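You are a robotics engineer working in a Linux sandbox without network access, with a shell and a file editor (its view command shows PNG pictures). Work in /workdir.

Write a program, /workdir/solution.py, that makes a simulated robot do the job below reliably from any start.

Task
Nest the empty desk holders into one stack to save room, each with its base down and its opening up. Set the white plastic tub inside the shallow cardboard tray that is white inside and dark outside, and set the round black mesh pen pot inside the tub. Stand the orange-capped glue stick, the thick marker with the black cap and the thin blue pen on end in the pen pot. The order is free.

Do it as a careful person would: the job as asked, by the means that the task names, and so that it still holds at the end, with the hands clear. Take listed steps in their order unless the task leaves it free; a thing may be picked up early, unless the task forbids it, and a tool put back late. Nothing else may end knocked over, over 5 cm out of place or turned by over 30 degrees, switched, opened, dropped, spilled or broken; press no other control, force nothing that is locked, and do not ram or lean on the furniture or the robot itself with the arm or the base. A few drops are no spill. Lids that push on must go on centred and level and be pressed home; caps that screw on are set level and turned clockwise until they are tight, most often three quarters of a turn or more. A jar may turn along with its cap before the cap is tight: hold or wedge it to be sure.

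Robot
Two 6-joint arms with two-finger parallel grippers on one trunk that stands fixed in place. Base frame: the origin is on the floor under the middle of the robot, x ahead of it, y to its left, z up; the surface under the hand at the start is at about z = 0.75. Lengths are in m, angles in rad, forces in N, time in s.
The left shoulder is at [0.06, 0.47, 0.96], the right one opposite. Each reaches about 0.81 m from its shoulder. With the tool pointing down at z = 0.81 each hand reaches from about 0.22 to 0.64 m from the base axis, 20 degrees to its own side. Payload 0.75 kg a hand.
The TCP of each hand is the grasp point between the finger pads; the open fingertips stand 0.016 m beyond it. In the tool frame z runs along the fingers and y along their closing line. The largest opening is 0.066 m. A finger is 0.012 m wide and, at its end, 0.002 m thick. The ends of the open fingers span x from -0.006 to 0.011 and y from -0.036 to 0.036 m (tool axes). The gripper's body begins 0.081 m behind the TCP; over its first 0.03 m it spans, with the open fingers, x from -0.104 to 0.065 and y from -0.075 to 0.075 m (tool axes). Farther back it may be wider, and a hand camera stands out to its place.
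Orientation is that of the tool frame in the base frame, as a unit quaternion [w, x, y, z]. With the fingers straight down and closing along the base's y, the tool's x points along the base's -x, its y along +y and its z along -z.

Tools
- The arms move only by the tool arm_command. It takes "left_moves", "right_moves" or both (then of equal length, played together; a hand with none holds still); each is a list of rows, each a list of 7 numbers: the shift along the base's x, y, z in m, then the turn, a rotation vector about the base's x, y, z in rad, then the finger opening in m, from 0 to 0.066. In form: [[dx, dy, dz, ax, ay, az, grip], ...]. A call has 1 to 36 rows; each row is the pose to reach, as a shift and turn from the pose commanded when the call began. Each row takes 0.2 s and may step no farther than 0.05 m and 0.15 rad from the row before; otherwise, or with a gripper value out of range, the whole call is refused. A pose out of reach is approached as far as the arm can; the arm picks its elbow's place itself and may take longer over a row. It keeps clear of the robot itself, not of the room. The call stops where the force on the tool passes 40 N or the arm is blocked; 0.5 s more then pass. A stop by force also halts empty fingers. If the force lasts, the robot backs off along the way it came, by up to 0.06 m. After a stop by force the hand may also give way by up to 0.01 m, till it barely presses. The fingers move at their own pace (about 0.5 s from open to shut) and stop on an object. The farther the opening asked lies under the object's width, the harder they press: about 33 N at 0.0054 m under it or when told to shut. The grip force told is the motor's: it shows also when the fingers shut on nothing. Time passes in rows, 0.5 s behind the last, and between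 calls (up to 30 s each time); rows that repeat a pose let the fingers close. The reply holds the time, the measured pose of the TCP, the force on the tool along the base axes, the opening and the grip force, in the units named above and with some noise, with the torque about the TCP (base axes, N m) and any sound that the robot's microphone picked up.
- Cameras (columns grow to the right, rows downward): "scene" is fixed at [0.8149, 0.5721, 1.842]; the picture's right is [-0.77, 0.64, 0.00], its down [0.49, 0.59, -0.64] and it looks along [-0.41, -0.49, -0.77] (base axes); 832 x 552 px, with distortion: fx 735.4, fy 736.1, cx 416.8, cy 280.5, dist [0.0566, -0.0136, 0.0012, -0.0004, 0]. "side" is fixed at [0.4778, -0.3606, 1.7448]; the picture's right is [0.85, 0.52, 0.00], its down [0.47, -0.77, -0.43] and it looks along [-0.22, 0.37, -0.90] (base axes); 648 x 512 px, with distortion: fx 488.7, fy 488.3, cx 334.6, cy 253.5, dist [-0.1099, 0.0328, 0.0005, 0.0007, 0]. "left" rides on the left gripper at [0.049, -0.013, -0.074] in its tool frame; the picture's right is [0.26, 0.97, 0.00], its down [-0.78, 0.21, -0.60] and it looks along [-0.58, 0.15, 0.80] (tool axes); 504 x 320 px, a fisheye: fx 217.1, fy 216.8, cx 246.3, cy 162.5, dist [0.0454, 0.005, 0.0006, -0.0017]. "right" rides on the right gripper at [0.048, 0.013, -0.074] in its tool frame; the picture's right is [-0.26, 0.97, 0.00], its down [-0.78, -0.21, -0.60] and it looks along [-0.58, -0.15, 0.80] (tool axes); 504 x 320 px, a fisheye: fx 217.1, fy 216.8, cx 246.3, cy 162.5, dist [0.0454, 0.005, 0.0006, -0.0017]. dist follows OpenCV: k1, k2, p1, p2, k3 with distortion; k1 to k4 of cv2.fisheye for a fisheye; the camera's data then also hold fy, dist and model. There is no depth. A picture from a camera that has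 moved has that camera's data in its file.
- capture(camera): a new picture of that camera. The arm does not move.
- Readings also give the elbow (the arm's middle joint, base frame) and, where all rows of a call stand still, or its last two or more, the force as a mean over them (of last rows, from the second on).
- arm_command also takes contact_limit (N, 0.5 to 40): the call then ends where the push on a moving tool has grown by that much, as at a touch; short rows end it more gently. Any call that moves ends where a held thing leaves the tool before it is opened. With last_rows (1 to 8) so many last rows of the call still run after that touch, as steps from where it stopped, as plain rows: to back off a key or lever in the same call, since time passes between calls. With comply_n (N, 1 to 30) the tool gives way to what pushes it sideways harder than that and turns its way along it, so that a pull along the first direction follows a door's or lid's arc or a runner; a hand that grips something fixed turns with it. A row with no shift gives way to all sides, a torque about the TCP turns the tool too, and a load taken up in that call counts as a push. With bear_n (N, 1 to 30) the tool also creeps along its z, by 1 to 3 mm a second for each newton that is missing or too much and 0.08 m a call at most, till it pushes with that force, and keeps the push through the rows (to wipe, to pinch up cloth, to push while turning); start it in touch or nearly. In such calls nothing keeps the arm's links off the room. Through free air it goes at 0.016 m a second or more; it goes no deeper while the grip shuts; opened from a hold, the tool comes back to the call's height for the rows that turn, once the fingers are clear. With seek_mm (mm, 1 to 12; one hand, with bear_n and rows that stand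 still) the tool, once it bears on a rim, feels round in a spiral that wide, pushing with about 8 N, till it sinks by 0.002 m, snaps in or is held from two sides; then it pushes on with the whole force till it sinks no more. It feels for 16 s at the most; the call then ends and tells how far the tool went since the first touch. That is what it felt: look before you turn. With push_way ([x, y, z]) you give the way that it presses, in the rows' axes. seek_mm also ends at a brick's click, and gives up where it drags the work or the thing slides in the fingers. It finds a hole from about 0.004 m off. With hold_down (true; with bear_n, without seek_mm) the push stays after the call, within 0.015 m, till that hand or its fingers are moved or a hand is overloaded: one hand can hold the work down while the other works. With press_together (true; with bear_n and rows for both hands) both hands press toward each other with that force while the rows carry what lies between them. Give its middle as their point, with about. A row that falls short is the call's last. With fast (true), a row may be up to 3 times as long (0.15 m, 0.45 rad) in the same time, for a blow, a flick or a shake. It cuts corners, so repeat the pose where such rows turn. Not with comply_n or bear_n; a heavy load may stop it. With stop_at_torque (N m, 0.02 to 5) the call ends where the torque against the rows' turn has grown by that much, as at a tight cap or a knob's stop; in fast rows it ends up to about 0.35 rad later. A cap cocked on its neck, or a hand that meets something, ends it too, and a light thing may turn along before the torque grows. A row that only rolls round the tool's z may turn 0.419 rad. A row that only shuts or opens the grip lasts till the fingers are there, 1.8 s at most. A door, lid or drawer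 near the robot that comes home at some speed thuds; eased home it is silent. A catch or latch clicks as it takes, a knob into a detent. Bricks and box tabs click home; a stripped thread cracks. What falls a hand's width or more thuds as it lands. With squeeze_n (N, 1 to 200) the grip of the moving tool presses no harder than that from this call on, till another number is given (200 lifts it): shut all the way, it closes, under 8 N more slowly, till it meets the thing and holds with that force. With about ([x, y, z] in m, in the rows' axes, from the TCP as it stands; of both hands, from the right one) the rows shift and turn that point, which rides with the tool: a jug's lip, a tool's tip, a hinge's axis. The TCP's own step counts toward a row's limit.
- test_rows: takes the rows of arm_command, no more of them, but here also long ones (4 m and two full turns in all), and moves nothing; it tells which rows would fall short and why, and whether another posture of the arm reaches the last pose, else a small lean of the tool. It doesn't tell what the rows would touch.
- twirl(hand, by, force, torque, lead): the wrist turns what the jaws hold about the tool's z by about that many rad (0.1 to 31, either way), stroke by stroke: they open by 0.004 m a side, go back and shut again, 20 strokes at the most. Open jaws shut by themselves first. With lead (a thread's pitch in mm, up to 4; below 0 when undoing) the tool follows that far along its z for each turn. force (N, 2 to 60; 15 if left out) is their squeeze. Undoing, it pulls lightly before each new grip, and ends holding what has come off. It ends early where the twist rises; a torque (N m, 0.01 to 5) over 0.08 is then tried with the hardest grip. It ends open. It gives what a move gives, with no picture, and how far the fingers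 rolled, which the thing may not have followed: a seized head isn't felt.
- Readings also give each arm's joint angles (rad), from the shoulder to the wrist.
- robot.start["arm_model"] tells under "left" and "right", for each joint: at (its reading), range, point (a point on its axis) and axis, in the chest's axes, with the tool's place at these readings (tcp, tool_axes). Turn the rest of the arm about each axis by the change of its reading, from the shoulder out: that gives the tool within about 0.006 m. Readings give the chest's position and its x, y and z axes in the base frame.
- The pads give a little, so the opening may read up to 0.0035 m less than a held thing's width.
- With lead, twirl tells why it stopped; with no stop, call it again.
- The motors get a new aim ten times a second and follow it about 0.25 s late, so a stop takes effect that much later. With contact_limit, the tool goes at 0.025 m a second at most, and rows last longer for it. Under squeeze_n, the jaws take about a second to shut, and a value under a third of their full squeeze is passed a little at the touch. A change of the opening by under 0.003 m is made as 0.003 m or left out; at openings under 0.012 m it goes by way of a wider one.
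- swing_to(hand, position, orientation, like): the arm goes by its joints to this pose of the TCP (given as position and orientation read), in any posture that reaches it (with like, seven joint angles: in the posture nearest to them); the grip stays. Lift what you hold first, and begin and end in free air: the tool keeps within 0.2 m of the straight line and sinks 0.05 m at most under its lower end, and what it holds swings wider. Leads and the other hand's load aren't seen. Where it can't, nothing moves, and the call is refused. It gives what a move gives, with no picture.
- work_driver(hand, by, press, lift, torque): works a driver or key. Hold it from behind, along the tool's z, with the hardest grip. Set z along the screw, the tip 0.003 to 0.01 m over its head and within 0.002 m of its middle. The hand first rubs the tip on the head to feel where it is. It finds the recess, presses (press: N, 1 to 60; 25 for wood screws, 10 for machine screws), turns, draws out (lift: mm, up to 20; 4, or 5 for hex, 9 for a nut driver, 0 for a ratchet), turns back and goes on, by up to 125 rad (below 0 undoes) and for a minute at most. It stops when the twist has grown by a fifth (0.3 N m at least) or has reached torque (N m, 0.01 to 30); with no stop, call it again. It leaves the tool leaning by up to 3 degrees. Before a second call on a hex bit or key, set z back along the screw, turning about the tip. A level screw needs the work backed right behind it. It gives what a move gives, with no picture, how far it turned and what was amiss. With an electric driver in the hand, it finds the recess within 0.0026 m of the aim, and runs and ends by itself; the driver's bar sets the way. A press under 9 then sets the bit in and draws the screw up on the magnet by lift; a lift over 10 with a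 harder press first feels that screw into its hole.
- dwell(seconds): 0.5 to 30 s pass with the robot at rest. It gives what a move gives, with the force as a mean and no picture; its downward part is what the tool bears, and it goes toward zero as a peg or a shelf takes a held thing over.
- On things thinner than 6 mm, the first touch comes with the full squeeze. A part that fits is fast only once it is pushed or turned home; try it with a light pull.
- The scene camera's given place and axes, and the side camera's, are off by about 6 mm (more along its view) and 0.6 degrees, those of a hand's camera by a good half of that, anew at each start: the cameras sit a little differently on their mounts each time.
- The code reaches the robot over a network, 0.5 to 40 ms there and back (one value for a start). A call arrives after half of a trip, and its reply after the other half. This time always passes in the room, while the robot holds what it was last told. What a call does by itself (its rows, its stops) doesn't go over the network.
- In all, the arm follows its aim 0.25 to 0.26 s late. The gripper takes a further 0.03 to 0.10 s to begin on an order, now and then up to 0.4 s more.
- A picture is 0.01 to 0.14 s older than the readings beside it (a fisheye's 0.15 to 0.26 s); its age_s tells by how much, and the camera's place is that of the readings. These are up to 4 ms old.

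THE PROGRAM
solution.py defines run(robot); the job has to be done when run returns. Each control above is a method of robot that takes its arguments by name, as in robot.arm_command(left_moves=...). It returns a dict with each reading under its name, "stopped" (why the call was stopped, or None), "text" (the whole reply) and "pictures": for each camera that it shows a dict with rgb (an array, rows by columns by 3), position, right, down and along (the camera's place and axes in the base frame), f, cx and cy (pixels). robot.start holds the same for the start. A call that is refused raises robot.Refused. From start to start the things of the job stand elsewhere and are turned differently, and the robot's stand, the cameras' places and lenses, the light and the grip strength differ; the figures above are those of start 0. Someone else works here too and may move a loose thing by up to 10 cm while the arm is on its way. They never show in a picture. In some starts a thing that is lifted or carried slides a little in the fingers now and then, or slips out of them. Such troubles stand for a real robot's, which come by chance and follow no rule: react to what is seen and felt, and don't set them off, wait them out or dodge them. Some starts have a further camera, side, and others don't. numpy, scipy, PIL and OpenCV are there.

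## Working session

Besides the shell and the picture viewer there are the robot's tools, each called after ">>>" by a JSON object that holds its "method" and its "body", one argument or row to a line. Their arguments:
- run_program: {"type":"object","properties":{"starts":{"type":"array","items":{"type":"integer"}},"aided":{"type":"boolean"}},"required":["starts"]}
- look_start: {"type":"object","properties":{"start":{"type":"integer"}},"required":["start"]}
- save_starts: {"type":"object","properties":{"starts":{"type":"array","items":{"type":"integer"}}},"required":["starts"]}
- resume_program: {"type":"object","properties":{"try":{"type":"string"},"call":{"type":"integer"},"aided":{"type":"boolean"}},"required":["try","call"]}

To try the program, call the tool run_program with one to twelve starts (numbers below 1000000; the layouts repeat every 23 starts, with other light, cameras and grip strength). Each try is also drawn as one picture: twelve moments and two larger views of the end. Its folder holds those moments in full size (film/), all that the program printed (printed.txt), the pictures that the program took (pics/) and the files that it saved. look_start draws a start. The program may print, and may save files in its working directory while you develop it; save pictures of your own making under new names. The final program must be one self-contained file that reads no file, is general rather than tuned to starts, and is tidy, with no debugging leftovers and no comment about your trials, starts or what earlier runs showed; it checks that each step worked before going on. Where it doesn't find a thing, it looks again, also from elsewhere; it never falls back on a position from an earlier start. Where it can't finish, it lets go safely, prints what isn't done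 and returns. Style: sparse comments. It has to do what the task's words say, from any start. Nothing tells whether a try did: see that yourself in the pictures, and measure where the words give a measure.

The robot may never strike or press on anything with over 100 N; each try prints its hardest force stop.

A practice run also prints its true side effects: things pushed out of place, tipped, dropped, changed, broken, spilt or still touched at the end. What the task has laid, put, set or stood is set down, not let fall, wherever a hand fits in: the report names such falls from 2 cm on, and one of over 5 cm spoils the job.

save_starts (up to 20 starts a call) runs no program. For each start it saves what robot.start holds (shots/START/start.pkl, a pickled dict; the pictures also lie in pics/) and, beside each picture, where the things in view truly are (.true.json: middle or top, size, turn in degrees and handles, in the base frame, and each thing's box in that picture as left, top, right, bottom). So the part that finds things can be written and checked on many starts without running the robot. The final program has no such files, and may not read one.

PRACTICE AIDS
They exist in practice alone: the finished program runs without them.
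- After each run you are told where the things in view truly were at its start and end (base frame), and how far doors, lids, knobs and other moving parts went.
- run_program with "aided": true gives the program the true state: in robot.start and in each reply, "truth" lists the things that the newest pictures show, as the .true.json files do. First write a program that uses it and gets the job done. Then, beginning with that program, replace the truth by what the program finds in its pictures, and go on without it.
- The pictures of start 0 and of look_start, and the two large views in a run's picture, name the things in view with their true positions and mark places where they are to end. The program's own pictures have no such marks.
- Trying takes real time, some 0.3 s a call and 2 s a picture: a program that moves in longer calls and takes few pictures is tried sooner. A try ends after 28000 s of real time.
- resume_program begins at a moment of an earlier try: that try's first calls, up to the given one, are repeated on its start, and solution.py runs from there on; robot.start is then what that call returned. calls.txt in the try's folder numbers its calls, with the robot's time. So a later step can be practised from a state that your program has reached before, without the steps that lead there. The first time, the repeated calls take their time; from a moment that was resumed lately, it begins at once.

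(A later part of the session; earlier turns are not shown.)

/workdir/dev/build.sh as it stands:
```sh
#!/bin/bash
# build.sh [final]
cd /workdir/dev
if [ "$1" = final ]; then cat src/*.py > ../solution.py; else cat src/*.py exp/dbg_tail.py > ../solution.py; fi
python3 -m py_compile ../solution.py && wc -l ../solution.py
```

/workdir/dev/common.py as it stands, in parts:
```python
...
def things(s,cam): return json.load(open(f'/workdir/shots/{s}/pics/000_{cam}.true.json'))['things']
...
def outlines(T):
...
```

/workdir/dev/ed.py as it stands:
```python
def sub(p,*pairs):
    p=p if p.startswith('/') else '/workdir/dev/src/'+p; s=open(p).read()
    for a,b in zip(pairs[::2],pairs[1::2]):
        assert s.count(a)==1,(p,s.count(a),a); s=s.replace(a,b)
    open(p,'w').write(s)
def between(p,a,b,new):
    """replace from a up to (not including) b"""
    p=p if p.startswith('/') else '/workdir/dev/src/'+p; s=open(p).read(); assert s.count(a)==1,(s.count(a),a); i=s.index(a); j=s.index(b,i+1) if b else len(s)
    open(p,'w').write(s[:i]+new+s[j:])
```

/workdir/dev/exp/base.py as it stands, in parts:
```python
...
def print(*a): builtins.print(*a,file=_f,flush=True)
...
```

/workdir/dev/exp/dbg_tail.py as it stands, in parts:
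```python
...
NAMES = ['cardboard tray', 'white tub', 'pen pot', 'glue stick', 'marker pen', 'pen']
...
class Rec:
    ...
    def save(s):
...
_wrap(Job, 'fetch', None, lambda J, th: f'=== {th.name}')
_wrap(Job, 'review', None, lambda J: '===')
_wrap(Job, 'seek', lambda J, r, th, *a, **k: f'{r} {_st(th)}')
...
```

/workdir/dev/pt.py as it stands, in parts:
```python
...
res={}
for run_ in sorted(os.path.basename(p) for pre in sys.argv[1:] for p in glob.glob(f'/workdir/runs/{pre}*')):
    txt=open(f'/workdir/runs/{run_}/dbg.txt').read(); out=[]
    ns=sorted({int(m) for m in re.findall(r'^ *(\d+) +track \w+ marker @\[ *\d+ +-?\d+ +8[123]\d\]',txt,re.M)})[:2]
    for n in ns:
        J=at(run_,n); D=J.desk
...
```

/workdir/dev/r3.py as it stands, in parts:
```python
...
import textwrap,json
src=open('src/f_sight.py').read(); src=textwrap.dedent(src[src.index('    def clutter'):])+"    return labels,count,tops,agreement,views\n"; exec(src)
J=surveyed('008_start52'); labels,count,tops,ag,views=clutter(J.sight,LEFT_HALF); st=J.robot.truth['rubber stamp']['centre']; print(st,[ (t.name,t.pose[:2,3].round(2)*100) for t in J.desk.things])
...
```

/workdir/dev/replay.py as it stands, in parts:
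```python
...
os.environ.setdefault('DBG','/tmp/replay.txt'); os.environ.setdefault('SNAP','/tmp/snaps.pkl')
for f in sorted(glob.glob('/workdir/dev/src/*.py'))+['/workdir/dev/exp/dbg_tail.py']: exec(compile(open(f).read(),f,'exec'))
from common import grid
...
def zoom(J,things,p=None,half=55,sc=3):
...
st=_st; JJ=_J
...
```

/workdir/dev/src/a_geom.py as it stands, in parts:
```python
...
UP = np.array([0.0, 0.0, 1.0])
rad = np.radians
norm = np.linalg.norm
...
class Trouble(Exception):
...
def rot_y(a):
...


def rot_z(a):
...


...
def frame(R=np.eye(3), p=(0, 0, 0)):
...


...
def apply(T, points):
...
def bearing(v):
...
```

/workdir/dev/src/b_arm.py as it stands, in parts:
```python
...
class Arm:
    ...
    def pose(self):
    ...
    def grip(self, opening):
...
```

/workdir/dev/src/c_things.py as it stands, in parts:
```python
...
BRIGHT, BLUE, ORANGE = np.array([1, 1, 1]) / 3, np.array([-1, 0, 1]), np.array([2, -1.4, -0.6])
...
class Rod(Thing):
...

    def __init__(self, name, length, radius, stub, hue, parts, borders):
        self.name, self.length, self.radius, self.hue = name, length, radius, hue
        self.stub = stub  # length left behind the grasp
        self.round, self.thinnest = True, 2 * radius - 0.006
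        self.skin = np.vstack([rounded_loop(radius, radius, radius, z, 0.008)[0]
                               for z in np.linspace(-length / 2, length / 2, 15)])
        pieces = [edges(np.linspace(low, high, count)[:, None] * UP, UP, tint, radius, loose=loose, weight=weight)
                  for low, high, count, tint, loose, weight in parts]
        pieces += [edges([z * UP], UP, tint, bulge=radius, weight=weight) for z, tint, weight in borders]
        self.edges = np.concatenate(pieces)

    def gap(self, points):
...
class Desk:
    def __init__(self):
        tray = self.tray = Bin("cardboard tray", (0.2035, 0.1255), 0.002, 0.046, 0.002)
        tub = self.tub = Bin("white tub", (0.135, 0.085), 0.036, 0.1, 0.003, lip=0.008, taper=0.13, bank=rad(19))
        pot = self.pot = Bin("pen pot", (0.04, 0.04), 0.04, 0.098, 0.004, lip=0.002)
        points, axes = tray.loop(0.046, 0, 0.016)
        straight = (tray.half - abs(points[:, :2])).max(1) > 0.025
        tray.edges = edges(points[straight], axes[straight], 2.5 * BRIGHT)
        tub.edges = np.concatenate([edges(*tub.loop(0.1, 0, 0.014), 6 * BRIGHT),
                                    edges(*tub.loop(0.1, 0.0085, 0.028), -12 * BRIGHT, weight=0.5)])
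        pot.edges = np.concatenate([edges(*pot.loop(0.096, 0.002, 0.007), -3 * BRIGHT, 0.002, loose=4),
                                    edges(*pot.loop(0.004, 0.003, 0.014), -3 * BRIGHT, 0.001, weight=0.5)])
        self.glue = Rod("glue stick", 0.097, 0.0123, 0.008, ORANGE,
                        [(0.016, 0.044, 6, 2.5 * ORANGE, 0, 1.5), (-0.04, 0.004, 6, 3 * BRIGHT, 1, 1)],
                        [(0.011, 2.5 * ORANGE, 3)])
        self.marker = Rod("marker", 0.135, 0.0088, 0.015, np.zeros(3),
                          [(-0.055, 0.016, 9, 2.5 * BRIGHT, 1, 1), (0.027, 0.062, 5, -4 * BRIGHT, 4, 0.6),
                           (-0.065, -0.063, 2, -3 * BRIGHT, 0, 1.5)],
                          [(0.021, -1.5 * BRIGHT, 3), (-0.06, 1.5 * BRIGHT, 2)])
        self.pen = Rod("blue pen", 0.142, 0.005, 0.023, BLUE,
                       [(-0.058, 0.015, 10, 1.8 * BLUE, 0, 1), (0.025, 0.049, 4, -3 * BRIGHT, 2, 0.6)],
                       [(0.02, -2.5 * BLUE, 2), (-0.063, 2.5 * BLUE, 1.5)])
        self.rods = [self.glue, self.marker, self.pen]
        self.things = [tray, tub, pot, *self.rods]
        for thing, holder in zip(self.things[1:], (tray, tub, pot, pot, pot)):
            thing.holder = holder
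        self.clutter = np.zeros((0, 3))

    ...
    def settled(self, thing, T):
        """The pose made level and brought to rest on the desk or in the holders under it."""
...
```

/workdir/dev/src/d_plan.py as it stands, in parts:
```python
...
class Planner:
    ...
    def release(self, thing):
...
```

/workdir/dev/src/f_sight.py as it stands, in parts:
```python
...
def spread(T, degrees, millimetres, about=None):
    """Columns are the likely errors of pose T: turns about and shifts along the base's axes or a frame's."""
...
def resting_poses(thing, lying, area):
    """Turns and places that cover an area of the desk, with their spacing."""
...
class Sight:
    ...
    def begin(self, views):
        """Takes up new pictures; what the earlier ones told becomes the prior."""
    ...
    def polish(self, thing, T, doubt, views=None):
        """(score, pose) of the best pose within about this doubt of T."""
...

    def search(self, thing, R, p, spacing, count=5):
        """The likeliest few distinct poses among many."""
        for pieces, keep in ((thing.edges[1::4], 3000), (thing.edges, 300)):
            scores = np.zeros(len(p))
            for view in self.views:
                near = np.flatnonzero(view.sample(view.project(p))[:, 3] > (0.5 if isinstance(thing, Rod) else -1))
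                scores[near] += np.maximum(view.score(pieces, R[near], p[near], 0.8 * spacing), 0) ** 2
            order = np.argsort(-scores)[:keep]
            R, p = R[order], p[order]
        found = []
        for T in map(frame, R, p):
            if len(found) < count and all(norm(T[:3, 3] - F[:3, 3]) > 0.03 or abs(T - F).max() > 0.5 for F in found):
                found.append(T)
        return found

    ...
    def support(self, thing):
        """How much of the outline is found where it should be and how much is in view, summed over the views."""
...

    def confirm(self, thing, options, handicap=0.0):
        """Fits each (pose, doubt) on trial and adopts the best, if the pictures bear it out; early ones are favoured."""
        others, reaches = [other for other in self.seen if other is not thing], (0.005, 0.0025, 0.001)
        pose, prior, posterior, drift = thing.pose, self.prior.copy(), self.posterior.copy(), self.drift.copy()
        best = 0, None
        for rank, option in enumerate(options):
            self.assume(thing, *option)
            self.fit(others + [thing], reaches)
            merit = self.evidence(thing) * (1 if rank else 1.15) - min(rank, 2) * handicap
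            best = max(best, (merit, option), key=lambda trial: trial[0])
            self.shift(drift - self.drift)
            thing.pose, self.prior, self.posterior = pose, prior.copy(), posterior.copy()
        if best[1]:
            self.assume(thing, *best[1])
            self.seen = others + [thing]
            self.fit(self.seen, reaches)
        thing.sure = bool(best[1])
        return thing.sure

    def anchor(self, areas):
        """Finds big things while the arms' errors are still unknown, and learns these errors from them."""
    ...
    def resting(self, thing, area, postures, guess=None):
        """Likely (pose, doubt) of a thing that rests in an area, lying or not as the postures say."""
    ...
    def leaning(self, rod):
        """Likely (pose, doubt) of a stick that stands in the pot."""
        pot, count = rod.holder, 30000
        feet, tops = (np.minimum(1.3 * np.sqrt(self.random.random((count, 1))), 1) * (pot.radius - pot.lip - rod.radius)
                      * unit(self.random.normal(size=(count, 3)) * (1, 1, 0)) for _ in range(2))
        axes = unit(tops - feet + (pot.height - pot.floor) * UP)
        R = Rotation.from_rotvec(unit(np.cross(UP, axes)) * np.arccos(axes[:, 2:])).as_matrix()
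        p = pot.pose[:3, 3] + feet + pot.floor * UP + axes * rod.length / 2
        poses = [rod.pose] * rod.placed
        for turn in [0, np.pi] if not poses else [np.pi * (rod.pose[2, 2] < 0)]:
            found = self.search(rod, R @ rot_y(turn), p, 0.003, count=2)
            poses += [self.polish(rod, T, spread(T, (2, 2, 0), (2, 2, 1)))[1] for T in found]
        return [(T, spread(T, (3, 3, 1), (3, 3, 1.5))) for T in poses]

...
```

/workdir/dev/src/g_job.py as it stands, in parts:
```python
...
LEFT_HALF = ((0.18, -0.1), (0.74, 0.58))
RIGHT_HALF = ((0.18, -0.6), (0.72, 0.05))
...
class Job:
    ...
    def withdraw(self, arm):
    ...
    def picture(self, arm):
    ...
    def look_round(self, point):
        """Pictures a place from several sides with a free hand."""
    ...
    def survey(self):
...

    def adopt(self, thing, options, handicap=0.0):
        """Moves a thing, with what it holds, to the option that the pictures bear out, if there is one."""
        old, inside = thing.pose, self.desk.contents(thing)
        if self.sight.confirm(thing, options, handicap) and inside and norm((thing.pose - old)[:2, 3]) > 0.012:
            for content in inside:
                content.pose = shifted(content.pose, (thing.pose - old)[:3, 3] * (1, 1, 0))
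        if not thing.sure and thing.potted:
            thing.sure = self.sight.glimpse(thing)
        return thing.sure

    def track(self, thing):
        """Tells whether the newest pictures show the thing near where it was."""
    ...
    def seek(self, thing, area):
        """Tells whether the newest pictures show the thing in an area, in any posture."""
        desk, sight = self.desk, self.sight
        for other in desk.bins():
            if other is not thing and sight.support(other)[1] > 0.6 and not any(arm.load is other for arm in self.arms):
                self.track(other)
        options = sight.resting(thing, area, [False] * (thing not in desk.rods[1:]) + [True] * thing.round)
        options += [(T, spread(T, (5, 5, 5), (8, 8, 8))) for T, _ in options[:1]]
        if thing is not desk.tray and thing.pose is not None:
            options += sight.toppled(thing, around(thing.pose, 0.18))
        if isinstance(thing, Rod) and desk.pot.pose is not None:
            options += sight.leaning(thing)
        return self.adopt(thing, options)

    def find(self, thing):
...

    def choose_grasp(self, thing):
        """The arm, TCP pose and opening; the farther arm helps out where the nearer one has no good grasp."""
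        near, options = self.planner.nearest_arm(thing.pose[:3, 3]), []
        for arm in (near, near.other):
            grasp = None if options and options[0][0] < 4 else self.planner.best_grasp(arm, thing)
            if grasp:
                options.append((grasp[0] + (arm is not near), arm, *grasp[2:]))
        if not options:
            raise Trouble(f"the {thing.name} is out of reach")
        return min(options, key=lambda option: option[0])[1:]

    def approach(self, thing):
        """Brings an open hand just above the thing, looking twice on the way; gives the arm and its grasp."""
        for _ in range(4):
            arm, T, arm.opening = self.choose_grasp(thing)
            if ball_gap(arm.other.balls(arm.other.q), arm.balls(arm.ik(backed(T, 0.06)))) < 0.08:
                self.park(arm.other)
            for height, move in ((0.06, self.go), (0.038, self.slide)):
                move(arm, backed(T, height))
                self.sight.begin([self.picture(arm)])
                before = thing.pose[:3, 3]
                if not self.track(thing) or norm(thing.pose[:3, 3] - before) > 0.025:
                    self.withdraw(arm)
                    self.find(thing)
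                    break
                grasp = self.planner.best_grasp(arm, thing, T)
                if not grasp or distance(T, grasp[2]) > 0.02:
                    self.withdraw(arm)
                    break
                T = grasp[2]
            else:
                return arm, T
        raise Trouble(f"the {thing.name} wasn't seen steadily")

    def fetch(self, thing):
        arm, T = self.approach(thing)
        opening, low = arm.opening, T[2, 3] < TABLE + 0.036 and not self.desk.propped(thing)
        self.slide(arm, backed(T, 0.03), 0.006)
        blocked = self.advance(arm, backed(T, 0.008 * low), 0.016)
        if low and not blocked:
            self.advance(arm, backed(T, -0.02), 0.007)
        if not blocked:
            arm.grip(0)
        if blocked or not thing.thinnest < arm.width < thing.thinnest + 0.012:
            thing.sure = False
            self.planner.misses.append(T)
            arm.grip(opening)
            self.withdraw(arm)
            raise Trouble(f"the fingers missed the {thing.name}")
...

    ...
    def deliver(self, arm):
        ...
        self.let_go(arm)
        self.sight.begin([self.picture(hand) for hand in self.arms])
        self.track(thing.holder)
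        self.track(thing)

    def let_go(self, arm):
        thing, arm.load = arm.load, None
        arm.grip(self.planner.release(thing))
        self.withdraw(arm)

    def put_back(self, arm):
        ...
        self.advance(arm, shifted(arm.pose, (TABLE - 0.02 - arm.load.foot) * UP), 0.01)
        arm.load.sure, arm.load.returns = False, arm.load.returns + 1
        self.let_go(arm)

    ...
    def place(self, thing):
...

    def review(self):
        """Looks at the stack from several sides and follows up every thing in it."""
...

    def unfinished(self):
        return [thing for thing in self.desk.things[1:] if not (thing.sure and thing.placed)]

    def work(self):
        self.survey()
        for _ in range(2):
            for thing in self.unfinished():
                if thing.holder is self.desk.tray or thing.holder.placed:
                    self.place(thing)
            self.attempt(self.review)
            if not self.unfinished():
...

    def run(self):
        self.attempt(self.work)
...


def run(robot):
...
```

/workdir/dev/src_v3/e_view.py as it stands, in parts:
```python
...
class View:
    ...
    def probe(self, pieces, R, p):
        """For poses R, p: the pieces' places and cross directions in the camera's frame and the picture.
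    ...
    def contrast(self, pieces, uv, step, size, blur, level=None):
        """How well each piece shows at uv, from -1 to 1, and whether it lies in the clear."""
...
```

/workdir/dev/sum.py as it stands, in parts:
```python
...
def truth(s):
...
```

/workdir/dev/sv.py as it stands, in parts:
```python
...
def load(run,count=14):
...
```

View /workdir/view/a.png

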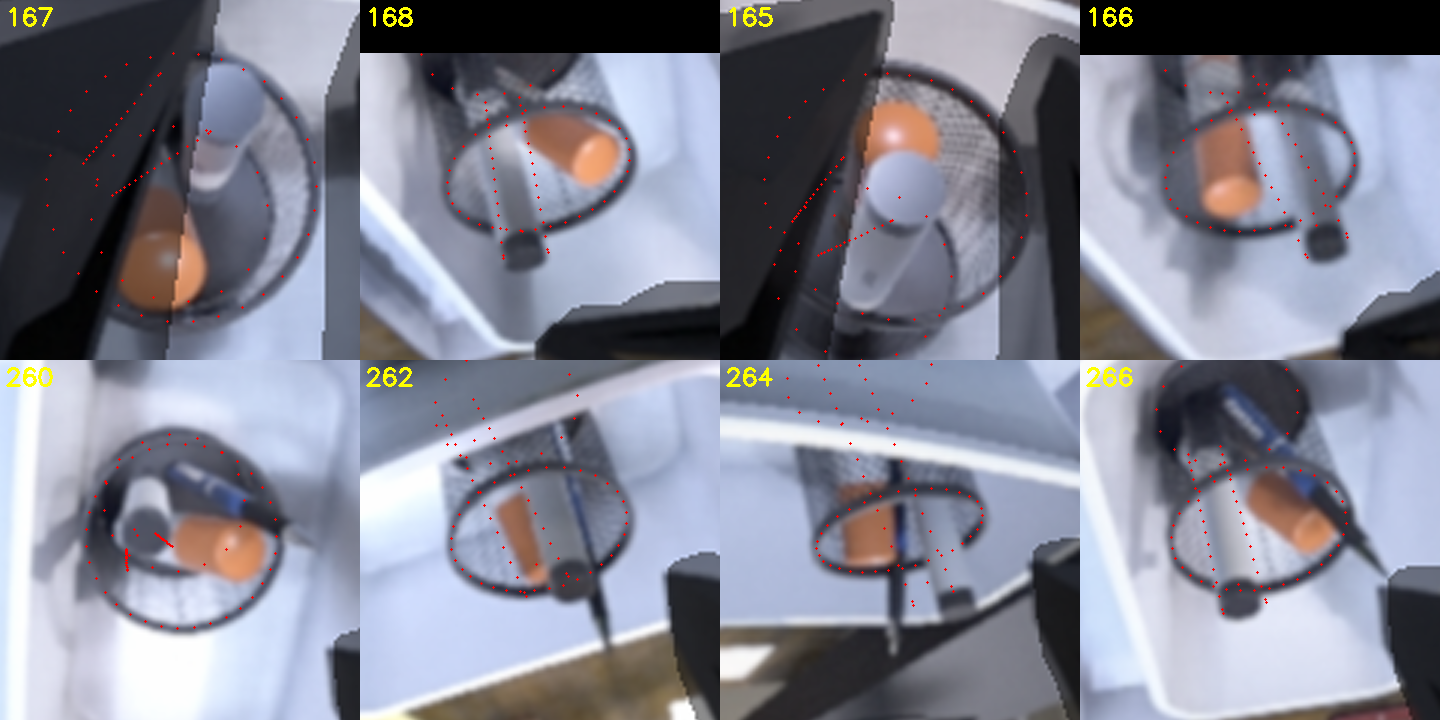

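```bash
cd /workdir/dev; cp -r src src_v4; python3 - <<'E'
from ed import *
sub('c_things.py','(-0.055, 0.016, 9, 2.5 * BRIGHT, 1, 1)','(-0.055, 0.016, 9, 2.5 * BRIGHT, 2.5, 1)')
sub('f_sight.py','def confirm(self, thing, options, handicap=0.0):','def confirm(self, thing, options, handicap=0.0, margin=0.0):','        best = 0, None\n','        best = margin, None\n')
sub('g_job.py','''    def adopt(self, thing, options, handicap=0.0):''','''    def adopt(self, thing, options, **caution):''',
'self.sight.confirm(thing, options, handicap) and','self.sight.confirm(thing, options, **caution) and',
'''            options += sight.leaning(thing)
        return self.adopt(thing, options)''','''            options += sight.leaning(thing)
        return self.adopt(thing, options, margin=0.2)''',
'''                    self.withdraw(arm)
                    self.find(thing)
                    break
''','''                    thing.sure = False
                    self.withdraw(arm)
                    raise Trouble(f"the {thing.name} isn't where it was")
''',
'''        self.sight.begin([self.picture(hand) for hand in self.arms])
        self.track(thing.holder)
        self.track(thing)
''','''        self.review(thing)
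''',
'''        thing, arm.load = arm.load, None
        arm.grip(self.planner.release(thing))
''','''        thing, arm.load = arm.load, None
        thing.sure = False
        arm.grip(self.planner.release(thing))
''',
'''        arm.load.sure, arm.load.returns = False, arm.load.returns + 1
''','''        arm.load.returns += 1
''')
between('g_job.py','    def review(self):','    def run(self):','''    def unfinished(self):
        return [thing for thing in self.desk.things[1:] if not (thing.sure and thing.placed)]

    def work(self):
        self.survey()
        for thing in self.desk.things[1:] * 2:
            if thing in self.unfinished() and (thing.holder is self.desk.tray or thing.holder.placed):
                self.place(thing)

''')
sub('g_job.py','''    def choose_grasp(self, thing):''','''    def review(self, latest):
        """Looks at the stack from several sides and follows up every thing in it."""
        self.look_round((latest.holder if isinstance(latest, Rod) else latest).pose[:3, 3])
        for thing in self.desk.things:
            if thing is self.desk.tray or thing.placed:
                self.track(thing)

    def choose_grasp(self, thing):''')
sub('/workdir/dev/exp/dbg_tail.py',"None, lambda J: '===')","None, lambda J, th: '===')")
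E
sed -i 's/for n in ns:/for n in ns[1:]:/' pt.py; time python3 pt.py 013 014 015; cat sv.py | head -30
```

```text
3_70 286:m+ 2.29/3.22 e4 | 286:b+ 0.27/2.46 e41
3_75 
3_77 268:m+ 1.69/3.19 e3 | 268:b+ 1.81/2.62 e5
3_78 246:m+ 1.51/2.67 e4 | 246:b+ 0.86/2.50 e3
3_87 351:m+ 1.70/2.96 e17 | 351:b+ 1.65/2.57 e3
4_75 262:m+ 1.60/1.95 e3 | 262:b+ 1.68/2.81 e3
4_80 266:m+ 1.17/2.68 e16 | 266:b+ 1.11/2.65 e5
4_81 216:m+ 1.33/2.36 e7 | 216:b+ 0.69/2.47 e11
4_82 252:m+ 1.69/2.50 e3 | 252:b+ 1.11/2.36 e3
4_83 232:m+ 1.98/3.09 e4 | 232:b+ 0.93/2.02 e7
4_84 231:m+ 1.66/1.95 e2 | 231:b+ 0.45/1.10 e2
5_110 311:m+ 1.74/3.06 e3 | 311:b+ 1.63/2.37 e3
5_85 218:m+ 1.37/2.01 e1 | 218:b+ 1.50/2.82 e2
5_86 215:m+ 1.63/3.16 e6 | 215:b+ 1.15/2.11 e2
5_88 329:m+ 1.48/2.52 e4 | 329:b+ 1.14/3.12 e3
5_89 214:m+ 1.72/2.90 e4 | 214:b+ 0.88/2.68 e4
5_90 217:m+ 1.70/3.00 e2 | 217:b+ 1.53/2.57 e3
5_91 216:m+ 1.91/2.55 e3 | 216:b+ 2.03/2.75 e3
5_93 217:m+ 1.53/3.26 e7 | 217:b+ 1.29/2.40 e2
"""sv.py: runs the survey's perception on logged survey pictures and caches the Job."""
from replay import *
from replay import _J
class Rb:
    n=0
RUNS=[f'008_start{k}' for k in (46,47,51,52,54,57,59,62,64,68)]+[f'010_start{k}' for k in (70,71,72,73)]
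def load(run,count=14):
    L=pickle.load(open(f'/workdir/runs/{run}/log.pkl','rb')); rb=Rb(); rb.start=L[0][2]; rb.truth={}; J=_J[0]=Job(rb); views=[]; last=dict(L[0][2])
    for n,kw,r in L:
        last.update(r)
        for t in r.get('truth') or []:
            if 'top' not in t: rb.truth[t['name']]=dict(t,n=0)
        for a in J.arms: a.note(last)
        if n=='capture' and kw['camera'] in('left','right'):
            views.append(View(r['pictures'][kw['camera']],J.arms[kw['camera']=='right']))
            if len(views)==count: break
    return J,views
def surveyed(run):
    f=f'/tmp/sv_{run}.pkl'; J,views=load(run); d,s=J.desk,J.sight; s.begin(views)
    if os.path.exists(f):
        poses,arms,slacks=pickle.load(open(f,'rb'))
        for t,T in zip(d.things,poses): t.pose=T
        for a,(o,m) in zip(J.arms,arms): a.offset,a.mount=o,m
        for v,k in zip(views,slacks): v.slack=k; v.place()
    else:
        s.anchor({d.tray: ((0.25, -0.4), (0.7, 0.4)), d.tub: RIGHT_HALF})
        for t in (*d.rods, d.pot): s.locate(t, LEFT_HALF, [t in d.rods[1:]])
        pickle.dump(([t.pose for t in d.things],[(a.offset,a.mount) for a in J.arms],[v.slack for v in views]),open(f,'wb'))
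    return J
real	1m17.679s
user	1m13.203s
sys	0m1.926s
```

```bash
cd /workdir/dev; cat > svt.py <<'E'
"""svt.py PREFIX.. : survey regression (rods) on logged pictures."""
import sys; sys.path.insert(0,'/workdir/dev')
from sv import *
for run_ in sorted(os.path.basename(p) for pre in sys.argv[1:] for p in glob.glob(f'/workdir/runs/{pre}*')):
    J,views=load(run_); J.scan=lambda spin=0:J.sight.begin(views); J.sight.clutter=lambda a:None; D=J.desk; out=[]
    J.survey(); tp=J.robot.truth['pen pot']; e0=apply(D.pot.pose,UP*.049)-tp['centre']
    for th in D.rods:
        t=J.robot.truth[NAMES[D.things.index(th)]]
        if th.pose is None: out.append(f'{th.name} NONE'); continue
        f,v=J.sight.support(th); e=th.pose[:3,3]-t['centre']-e0
        out.append(f"{th.name[0]} {f:.1f}/{v:.1f} e{norm(e)*1e3:.0f}"+('' if th is D.glue else f" y{(np.degrees(bearing(th.pose[:3,2]))-t['yaw']+90)%360-90:.0f}"))
    print(run_[1:].replace('start',''),' | '.join(out),flush=True)
E
(timeout 570 python3 svt.py 008 014_start80 > /tmp/s1.txt 2>&1 &  timeout 570 python3 svt.py 012 015 > /tmp/s2.txt 2>&1; wait); cat /tmp/s1.txt /tmp/s2.txt
```

```text
08_46 g 3.4/4.6 e2 | m 6.3/7.0 e7 y1 | b 5.2/5.9 e4 y1
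08_47 g 5.5/7.0 e3 | m 6.9/7.3 e4 y-1 | b 8.6/9.5 e2 y-1
08_51 g 2.4/3.5 e3 | m 6.2/7.7 e5 y-1 | b 4.9/5.7 e3 y-0
08_52 g 6.4/9.0 e2 | m 6.1/7.5 e2 y-0 | b 5.6/6.5 e3 y-1
08_54 g 8.3/9.2 e2 | m 5.0/6.1 e3 y0 | b 7.0/8.6 e3 y0
08_57 g 3.3/4.1 e3 | m 6.9/7.6 e4 y-1 | b 5.6/6.4 e2 y-1
08_59 g 2.6/3.7 e1 | m 7.0/8.1 e2 y-0 | b 7.7/8.1 e1 y-0
08_62 g 4.7/6.4 e3 | m 7.7/8.5 e1 y0 | b 6.7/8.2 e2 y0
08_64 g 5.6/7.6 e4 | m 5.4/6.3 e4 y-1 | b 7.6/9.2 e1 y-0
08_68 g 7.9/8.4 e0 | m 5.6/6.6 e2 y-0 | b 5.4/5.7 e1 y-1
14_80 g 2.9/3.5 e3 | m 7.0/7.8 e4 y-1 | b 5.9/7.1 e2 y-1
12_74 g 1.9/3.2 e2 | m 6.1/7.9 e41 y180 | b 5.5/6.2 e2 y-0
12_75 g 6.6/9.2 e2 | m 6.6/8.1 e2 y-1 | b 6.7/7.6 e3 y0
12_76 g 6.9/9.1 e3 | m 5.3/6.4 e3 y-2 | b 6.6/7.5 e3 y-1
12_77 g 8.5/9.1 e2 | m 5.4/6.5 e3 y0 | b 7.6/9.0 e3 y1
12_78 g 4.0/5.4 e1 | m 8.0/9.0 e2 y-1 | b 9.0/10.1 e2 y-1
12_79 g 2.3/3.4 e2 | m 6.0/8.1 e39 y180 | b 8.3/10.5 e3 y-0
15_110 g 5.3/7.1 e4 | m 6.0/6.7 e6 y-1 | b 7.9/9.0 e2 y-0
15_85 g 4.9/7.0 e2 | m 7.8/8.8 e1 y0 | b 6.8/9.5 e2 y0
15_86 g 4.3/6.4 e2 | m 7.9/8.7 e1 y-1 | b 5.7/6.0 e1 y-0
15_88 g 4.0/5.5 e2 | m 7.2/7.8 e4 y1 | b 5.7/5.8 e3 y0
15_89 g 3.8/6.2 e2 | m 8.1/9.9 e1 y-0 | b 6.0/7.1 e1 y-0
15_90 g 4.8/6.8 e2 | m 6.0/7.2 e3 y-1 | b 7.5/9.1 e2 y-1
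15_91 g 7.5/8.1 e1 | m 5.9/7.1 e38 y180 | b 6.1/6.4 e2 y-1
15_93 g 5.1/6.8 e2 | m 6.8/7.5 e3 y-2 | b 8.2/9.3 e3 y-1
```

```bash
cd /workdir/dev; cat > /tmp/c1.py <<'E'
import sys; sys.path.insert(0,'/workdir/dev')
from sv import *
ims=[]
for run_ in ('012_start74','012_start79','015_start91'):
    J,views=load(run_); J.sight.begin(views); D=J.desk; S=J.sight; S.anchor({D.tray: ((0.25, -0.4), (0.7, 0.4)), D.tub: RIGHT_HALF}); m=D.marker
    t=J.robot.truth['marker pen']; print(run_,t['centre'],t['yaw'])
    poses=S.search(m,*resting_poses(m,True,LEFT_HALF))
    for T in poses:
        s,P=S.polish(m,D.settled(m,T),spread(T,(0,0,4),(5,5,0))); print('  ',(P[:3,3]*1e3).round(),round(np.degrees(bearing(P[:3,2]))),round(s,2))
    S.confirm(m,S.resting(m,LEFT_HALF,[True])); print(st(m))
    ims+=zoom(J,[m],p=m.pose[:3,3],half=60,sc=3)[6:10]
save(ims,4)
E
python3 /tmp/c1.py
```

```text
012_start74 [0.609, 0.216, 0.759] -170.0
   [647. 222. 758.] 11 4.42
   [609. 215. 758.] -170 4.45
   [603. 214. 758.] 11 2.35
   [606. 226. 758.] -149 1.5
   [655. 475. 758.] -81 1.96
marker @[612 214 758] lean 90 sup 6.40/8.04 err [ 3 -2 -1] tilt 0Traceback (most recent call last):
  File "/tmp/c1.py", line 11, in <module>
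    ims+=zoom(J,[m],p=m.pose[:3,3],half=60,sc=3)[6:10]
         ~~~~^^^^^^^^^^^^^^^^^^^^^^^^^^^^^^^^^^^
  File "/workdir/dev/replay.py", line 53, in zoom
    out.append(cv2.putText(im[w-h:w+h,u-h:u+h].copy(),str(v.n),(5,25),0,.8,(0,255,255),2))
                                                          ^^^
AttributeError: 'View' object has no attribute 'n'
```

View /workdir/view/a.png

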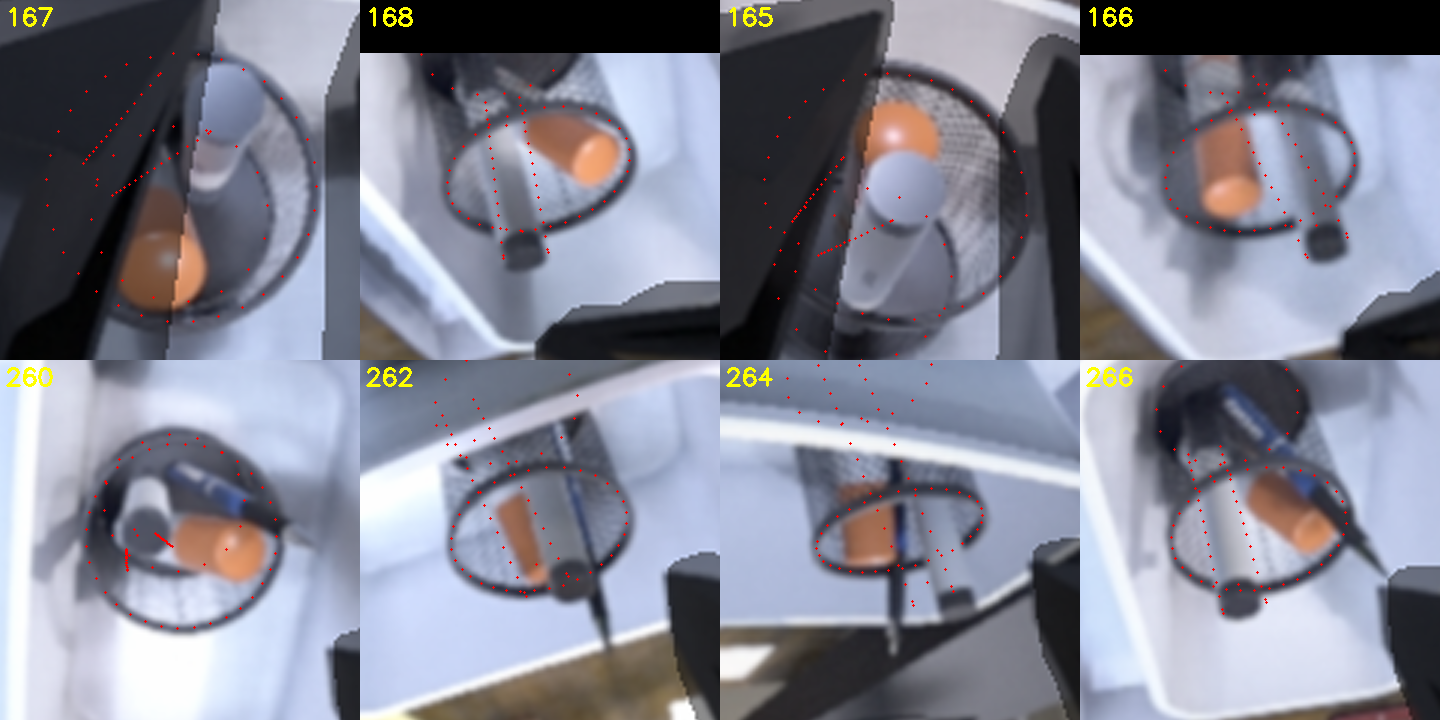

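```bash
cd /workdir/dev; cat > /tmp/c1.py <<'E'
import sys; sys.path.insert(0,'/workdir/dev')
from sv import *
ims=[]
for run_ in ('012_start74','012_start79','015_start91'):
    J,views=load(run_); J.sight.begin(views); D=J.desk; S=J.sight; S.anchor({D.tray: ((0.25, -0.4), (0.7, 0.4)), D.tub: RIGHT_HALF}); m=D.marker
    for k,v in enumerate(views): v.n=k
    t=J.robot.truth['marker pen']; T=frame(rot_z(rad(t['yaw']))@rot_y(np.pi/2),t['centre']); S.confirm(m,[(T,spread(T,(.7,.7,5),(10,10,1)))]); T=m.pose
    F=T@frame(rot_y(np.pi),(0,0,-0.039)); print(run_)
    for P in (T,F):
        tot=0;n=0
        for v in views:
            _,_,size,uv,step,w=v.probe(m.edges,P[None,:3,:3],P[None,:3,3]); sh,cl=v.contrast(m.edges,uv,step,size,0.0005); tot=tot+(sh*cl)[0]; n=n+cl[0]
        print('  ',(10*tot/np.maximum(n,1)).round().astype(int).tolist())
    ims+=zoom(J,[],p=m.pose[:3,3],half=60,sc=3)[6:10]
save(ims,4)
E
python3 /tmp/c1.py
```

```text
012_start74
   [9, 9, 9, 9, 9, 9, 9, 9, 8, 4, 5, 5, 6, 4, 0, 0, 8, 8]
   [8, 9, 9, 9, 9, 9, 9, 9, 9, 9, 2, 1, 1, 1, 2, 2, 8, 8]
012_start79
   [7, 7, 8, 8, 7, 8, 8, 8, 7, 5, 5, 4, 4, 4, 0, 0, 7, 7]
   [7, 8, 8, 8, 7, 8, 8, 7, 7, 4, 3, 2, 2, 2, 3, 3, 7, 7]
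015_start91
   [9, 9, 9, 9, 9, 9, 9, 9, 8, 8, 7, 7, 8, 8, 0, 0, 8, 8]
   [8, 9, 9, 9, 9, 9, 9, 9, 9, 5, 1, 2, 1, 0, 6, 6, 8, 8]
```

View /workdir/view/a.png

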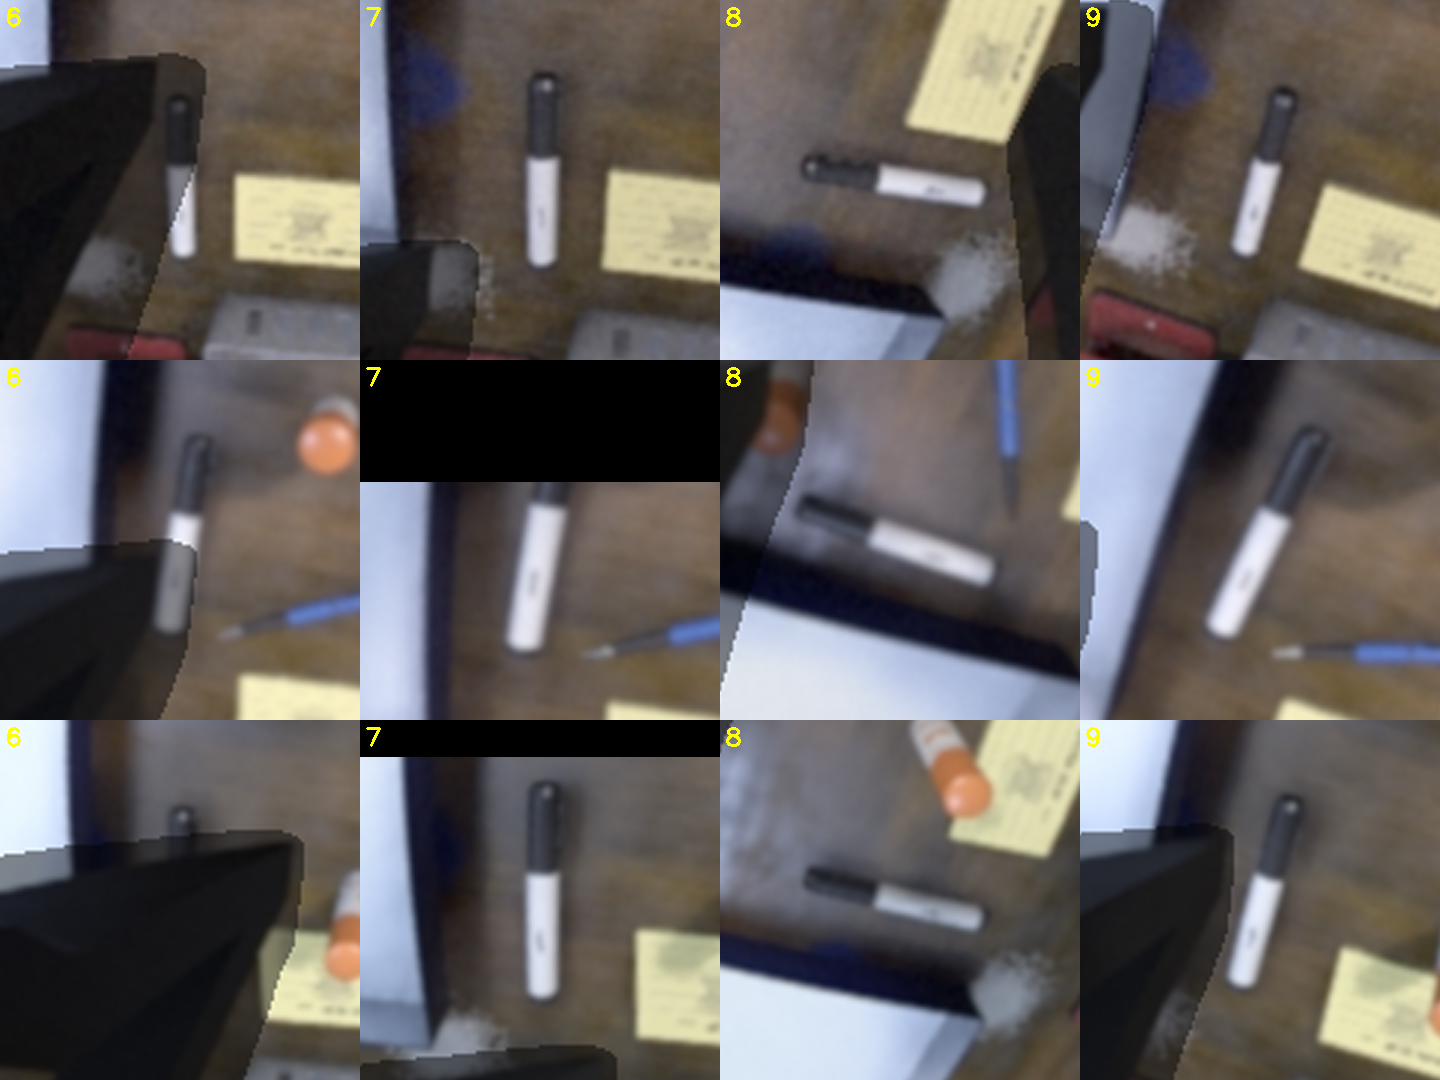

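```bash
cd /workdir/dev; python3 - <<'E'
from ed import *
sub('c_things.py','''(0.027, 0.062, 5, -4 * BRIGHT, 4, 0.6),
                           (-0.065, -0.063, 2, -3 * BRIGHT, 0, 1.5)],
                          [(0.021, -1.5 * BRIGHT, 3), (-0.06, 1.5 * BRIGHT, 2)])''','''(0.031, 0.06, 5, -4 * BRIGHT, 4, 1)],
                          [(0.021, -1.5 * BRIGHT, 3), (-0.06, 1.5 * BRIGHT, 2)],
                          [(-0.065, -0.063, 2, -3 * BRIGHT, 0, 1.5)])''',
'def __init__(self, name, length, radius, stub, hue, parts, borders):','def __init__(self, name, length, radius, stub, hue, parts, borders, ends=()):',
'''        pieces = [edges(np.linspace(low, high, count)[:, None] * UP, UP, tint, radius, loose=loose, weight=weight)
                  for low, high, count, tint, loose, weight in parts]
        pieces += [edges([z * UP], UP, tint, bulge=radius, weight=weight) for z, tint, weight in borders]
        self.edges = np.concatenate(pieces)
''','''        pieces = [edges([z * UP], UP, tint, bulge=radius, weight=weight) for z, tint, weight in borders]
        pieces += [edges(np.linspace(low, high, count)[:, None] * UP, UP, tint, radius, loose=loose, weight=weight)
                   for low, high, count, tint, loose, weight in (*parts, *ends)]
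        self.outlines = np.concatenate(pieces[:len(borders) + len(parts)]), np.concatenate(pieces)

    @property
    def edges(self):
        """An end face only shows while the stick stands."""
        return self.outlines[bool(self.pose is not None and self.standing)]
''')
E
(timeout 570 python3 svt.py 008 014_start80 012 015 > /tmp/s1.txt 2>&1 &  timeout 570 python3 pt.py 013 014 015 > /tmp/s2.txt 2>&1; wait); cut -d'|' -f2,3 /tmp/s1.txt | paste - - ; cat /tmp/s2.txt
```

```text
 m 6.6/6.8 e7 y1 | b 5.2/5.9 e4 y1	 m 6.9/7.1 e4 y-1 | b 8.7/9.5 e2 y-1
 m 7.3/7.7 e5 y-1 | b 4.9/5.7 e3 y-0	 m 7.4/8.2 e2 y-0 | b 5.6/6.5 e3 y-1
 m 5.8/6.5 e3 y-0 | b 7.0/8.6 e3 y0	 m 7.3/7.5 e4 y-2 | b 5.6/6.4 e2 y-1
 m 8.3/8.5 e2 y-0 | b 7.7/8.1 e1 y-0	 m 9.0/9.2 e1 y0 | b 6.7/8.2 e2 y0
 m 5.8/6.2 e4 y-1 | b 7.5/9.2 e1 y-0	 m 6.6/6.7 e2 y-0 | b 5.4/5.7 e1 y-1
 m 7.6/7.8 e5 y-0 | b 5.5/6.2 e2 y-0	 m 7.9/8.5 e2 y-1 | b 6.7/7.6 e3 y0
 m 5.3/6.1 e4 y-2 | b 6.6/7.5 e3 y-1	 m 6.3/7.1 e2 y0 | b 7.6/9.0 e3 y1
 m 8.3/8.7 e2 y-1 | b 9.0/10.1 e2 y-1	 m 6.9/7.7 e1 y0 | b 8.3/10.5 e3 y-0
 m 7.2/7.5 e4 y-1 | b 6.0/7.1 e2 y-1	 m 6.2/6.6 e6 y-1 | b 7.8/9.0 e2 y-0
 m 9.2/9.4 e1 y0 | b 6.8/9.5 e2 y0	 m 8.4/8.7 e1 y-1 | b 5.7/6.0 e1 y-0
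 m 7.2/7.7 e4 y0 | b 5.7/5.8 e2 y0	 m 8.9/9.9 e1 y-0 | b 5.9/7.1 e1 y-0
 m 6.2/7.1 e4 y-2 | b 7.5/9.1 e2 y-1	 m 7.0/7.1 e2 y-0 | b 6.0/6.4 e1 y-1
 m 7.0/7.2 e3 y-2 | b 8.2/9.3 e3 y-1	
3_70 286:m+ 2.13/3.05 e4 | 286:b+ 0.27/2.46 e41
3_75 
3_77 268:m+ 1.63/3.00 e3 | 268:b+ 1.87/2.62 e5
3_78 246:m+ 1.44/2.50 e5 | 246:b+ 0.87/2.49 e3
3_87 351:m+ 1.56/2.74 e16 | 351:b+ 1.66/2.63 e4
4_75 262:m+ 1.81/2.14 e2 | 262:b+ 1.68/2.81 e3
4_80 266:m+ 1.00/2.59 e24 | 266:b+ 1.09/2.65 e5
4_81 216:m+ 1.29/2.25 e7 | 216:b+ 0.68/2.37 e11
4_82 252:m+ 1.87/2.64 e3 | 252:b+ 1.11/2.36 e3
4_83 232:m+ 1.93/2.95 e4 | 232:b+ 0.93/2.02 e7
4_84 231:m+ 1.87/2.14 e2 | 231:b+ 0.49/1.13 e2
5_110 311:m+ 1.65/2.95 e3 | 311:b+ 1.64/2.37 e3
5_85 218:m+ 1.64/2.33 e1 | 218:b+ 1.50/2.82 e2
5_86 215:m+ 1.53/3.00 e6 | 215:b+ 1.15/2.11 e2
5_88 329:m+ 0.94/2.76 e24 | 329:b+ 1.15/3.12 e3
5_89 214:m+ 1.63/2.73 e4 | 214:b+ 0.89/2.68 e4
5_90 217:m+ 1.60/2.82 e3 | 217:b+ 1.53/2.57 e3
5_91 216:m+ 2.09/2.68 e3 | 216:b+ 2.03/2.75 e3
5_93 217:m+ 1.48/3.00 e2 | 217:b+ 1.31/2.46 e2
```

```bash
cd /workdir/dev; grep -n "outlines\|margin\|def review" src/*.py | cut -c1-150; python3 - <<'E'
from ed import *
sub('f_sight.py','def search(self, thing, R, p, spacing, count=5):','def search(self, thing, R, p, spacing, count=5, apart=0.03):',
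'norm(T[:3, 3] - F[:3, 3]) > 0.03 or','norm(T[:3, 3] - F[:3, 3]) > apart or',
'p, 0.003, count=2)','p, 0.003, count=4, apart=0.009)')
E
timeout 570 python3 pt.py 013 014 015 | sed 's/ [0-9]*:/ /g' | paste - -
```

```text
src/c_things.py:106:        self.outlines = np.concatenate(pieces[:len(borders) + len(parts)]), np.concatenate(pieces)
src/c_things.py:111:        return self.outlines[bool(self.pose is not None and self.standing)]
src/f_sight.py:92:        """Adjusts arms and things to the outlines in the pictures; hints say where a view shows a thing."""
src/f_sight.py:142:    def confirm(self, thing, options, handicap=0.0, margin=0.0):
src/f_sight.py:146:        best = margin, None
src/g_job.py:152:        return self.adopt(thing, options, margin=0.2)
src/g_job.py:165:    def review(self, latest):
3_70 m+ 2.13/3.05 e4 | b+ 0.27/2.46 e41	3_75 
3_77 m+ 1.63/3.00 e3 | b+ 1.88/2.62 e5	3_78 m+ 1.45/2.50 e5 | b+ 0.86/2.50 e3
3_87 m+ 1.56/2.74 e16 | b+ 1.66/2.63 e4	4_75 m+ 1.81/2.14 e2 | b+ 1.68/2.81 e3
4_80 m+ 1.04/2.59 e23 | b+ 1.12/2.65 e4	4_81 m+ 1.29/2.25 e7 | b+ 0.54/1.56 e5
4_82 m+ 1.88/2.64 e3 | b+ 1.11/2.36 e3	4_83 m+ 1.93/2.95 e4 | b+ 0.99/2.02 e8
4_84 m+ 1.87/2.14 e2 | b+ 0.61/1.32 e3	5_110 m+ 1.65/2.95 e3 | b+ 1.63/2.37 e3
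5_85 m+ 1.67/2.20 e5 | b+ 1.21/2.86 e3	5_86 m+ 1.54/2.91 e8 | b+ 1.15/2.11 e2
5_88 m+ 1.38/2.34 e9 | b+ 1.14/3.12 e3	5_89 m+ 1.63/2.73 e4 | b+ 0.99/2.23 e13
5_90 m+ 1.61/2.82 e3 | b+ 1.52/2.57 e3	5_91 m+ 2.10/2.68 e3 | b+ 2.03/2.75 e3
5_93 m+ 1.48/3.00 e2 | b+ 1.30/2.40 e2	
```

```bash
cd /workdir/dev; ./build.sh; grep "===" ../runs/015_start110/dbg.txt | cut -c1-60 | tr -s ' ' | tr '\n' ';'
```

```text
1572 ../solution.py
 32 fetch === white tub; 61 fetch === pen pot; 94 fetch === glue stick;128 fetch === marker;146 put_back ===;164 fetch === marker;211 fetch === blue pen;252 fetch === blue pen;301 review ===;
```

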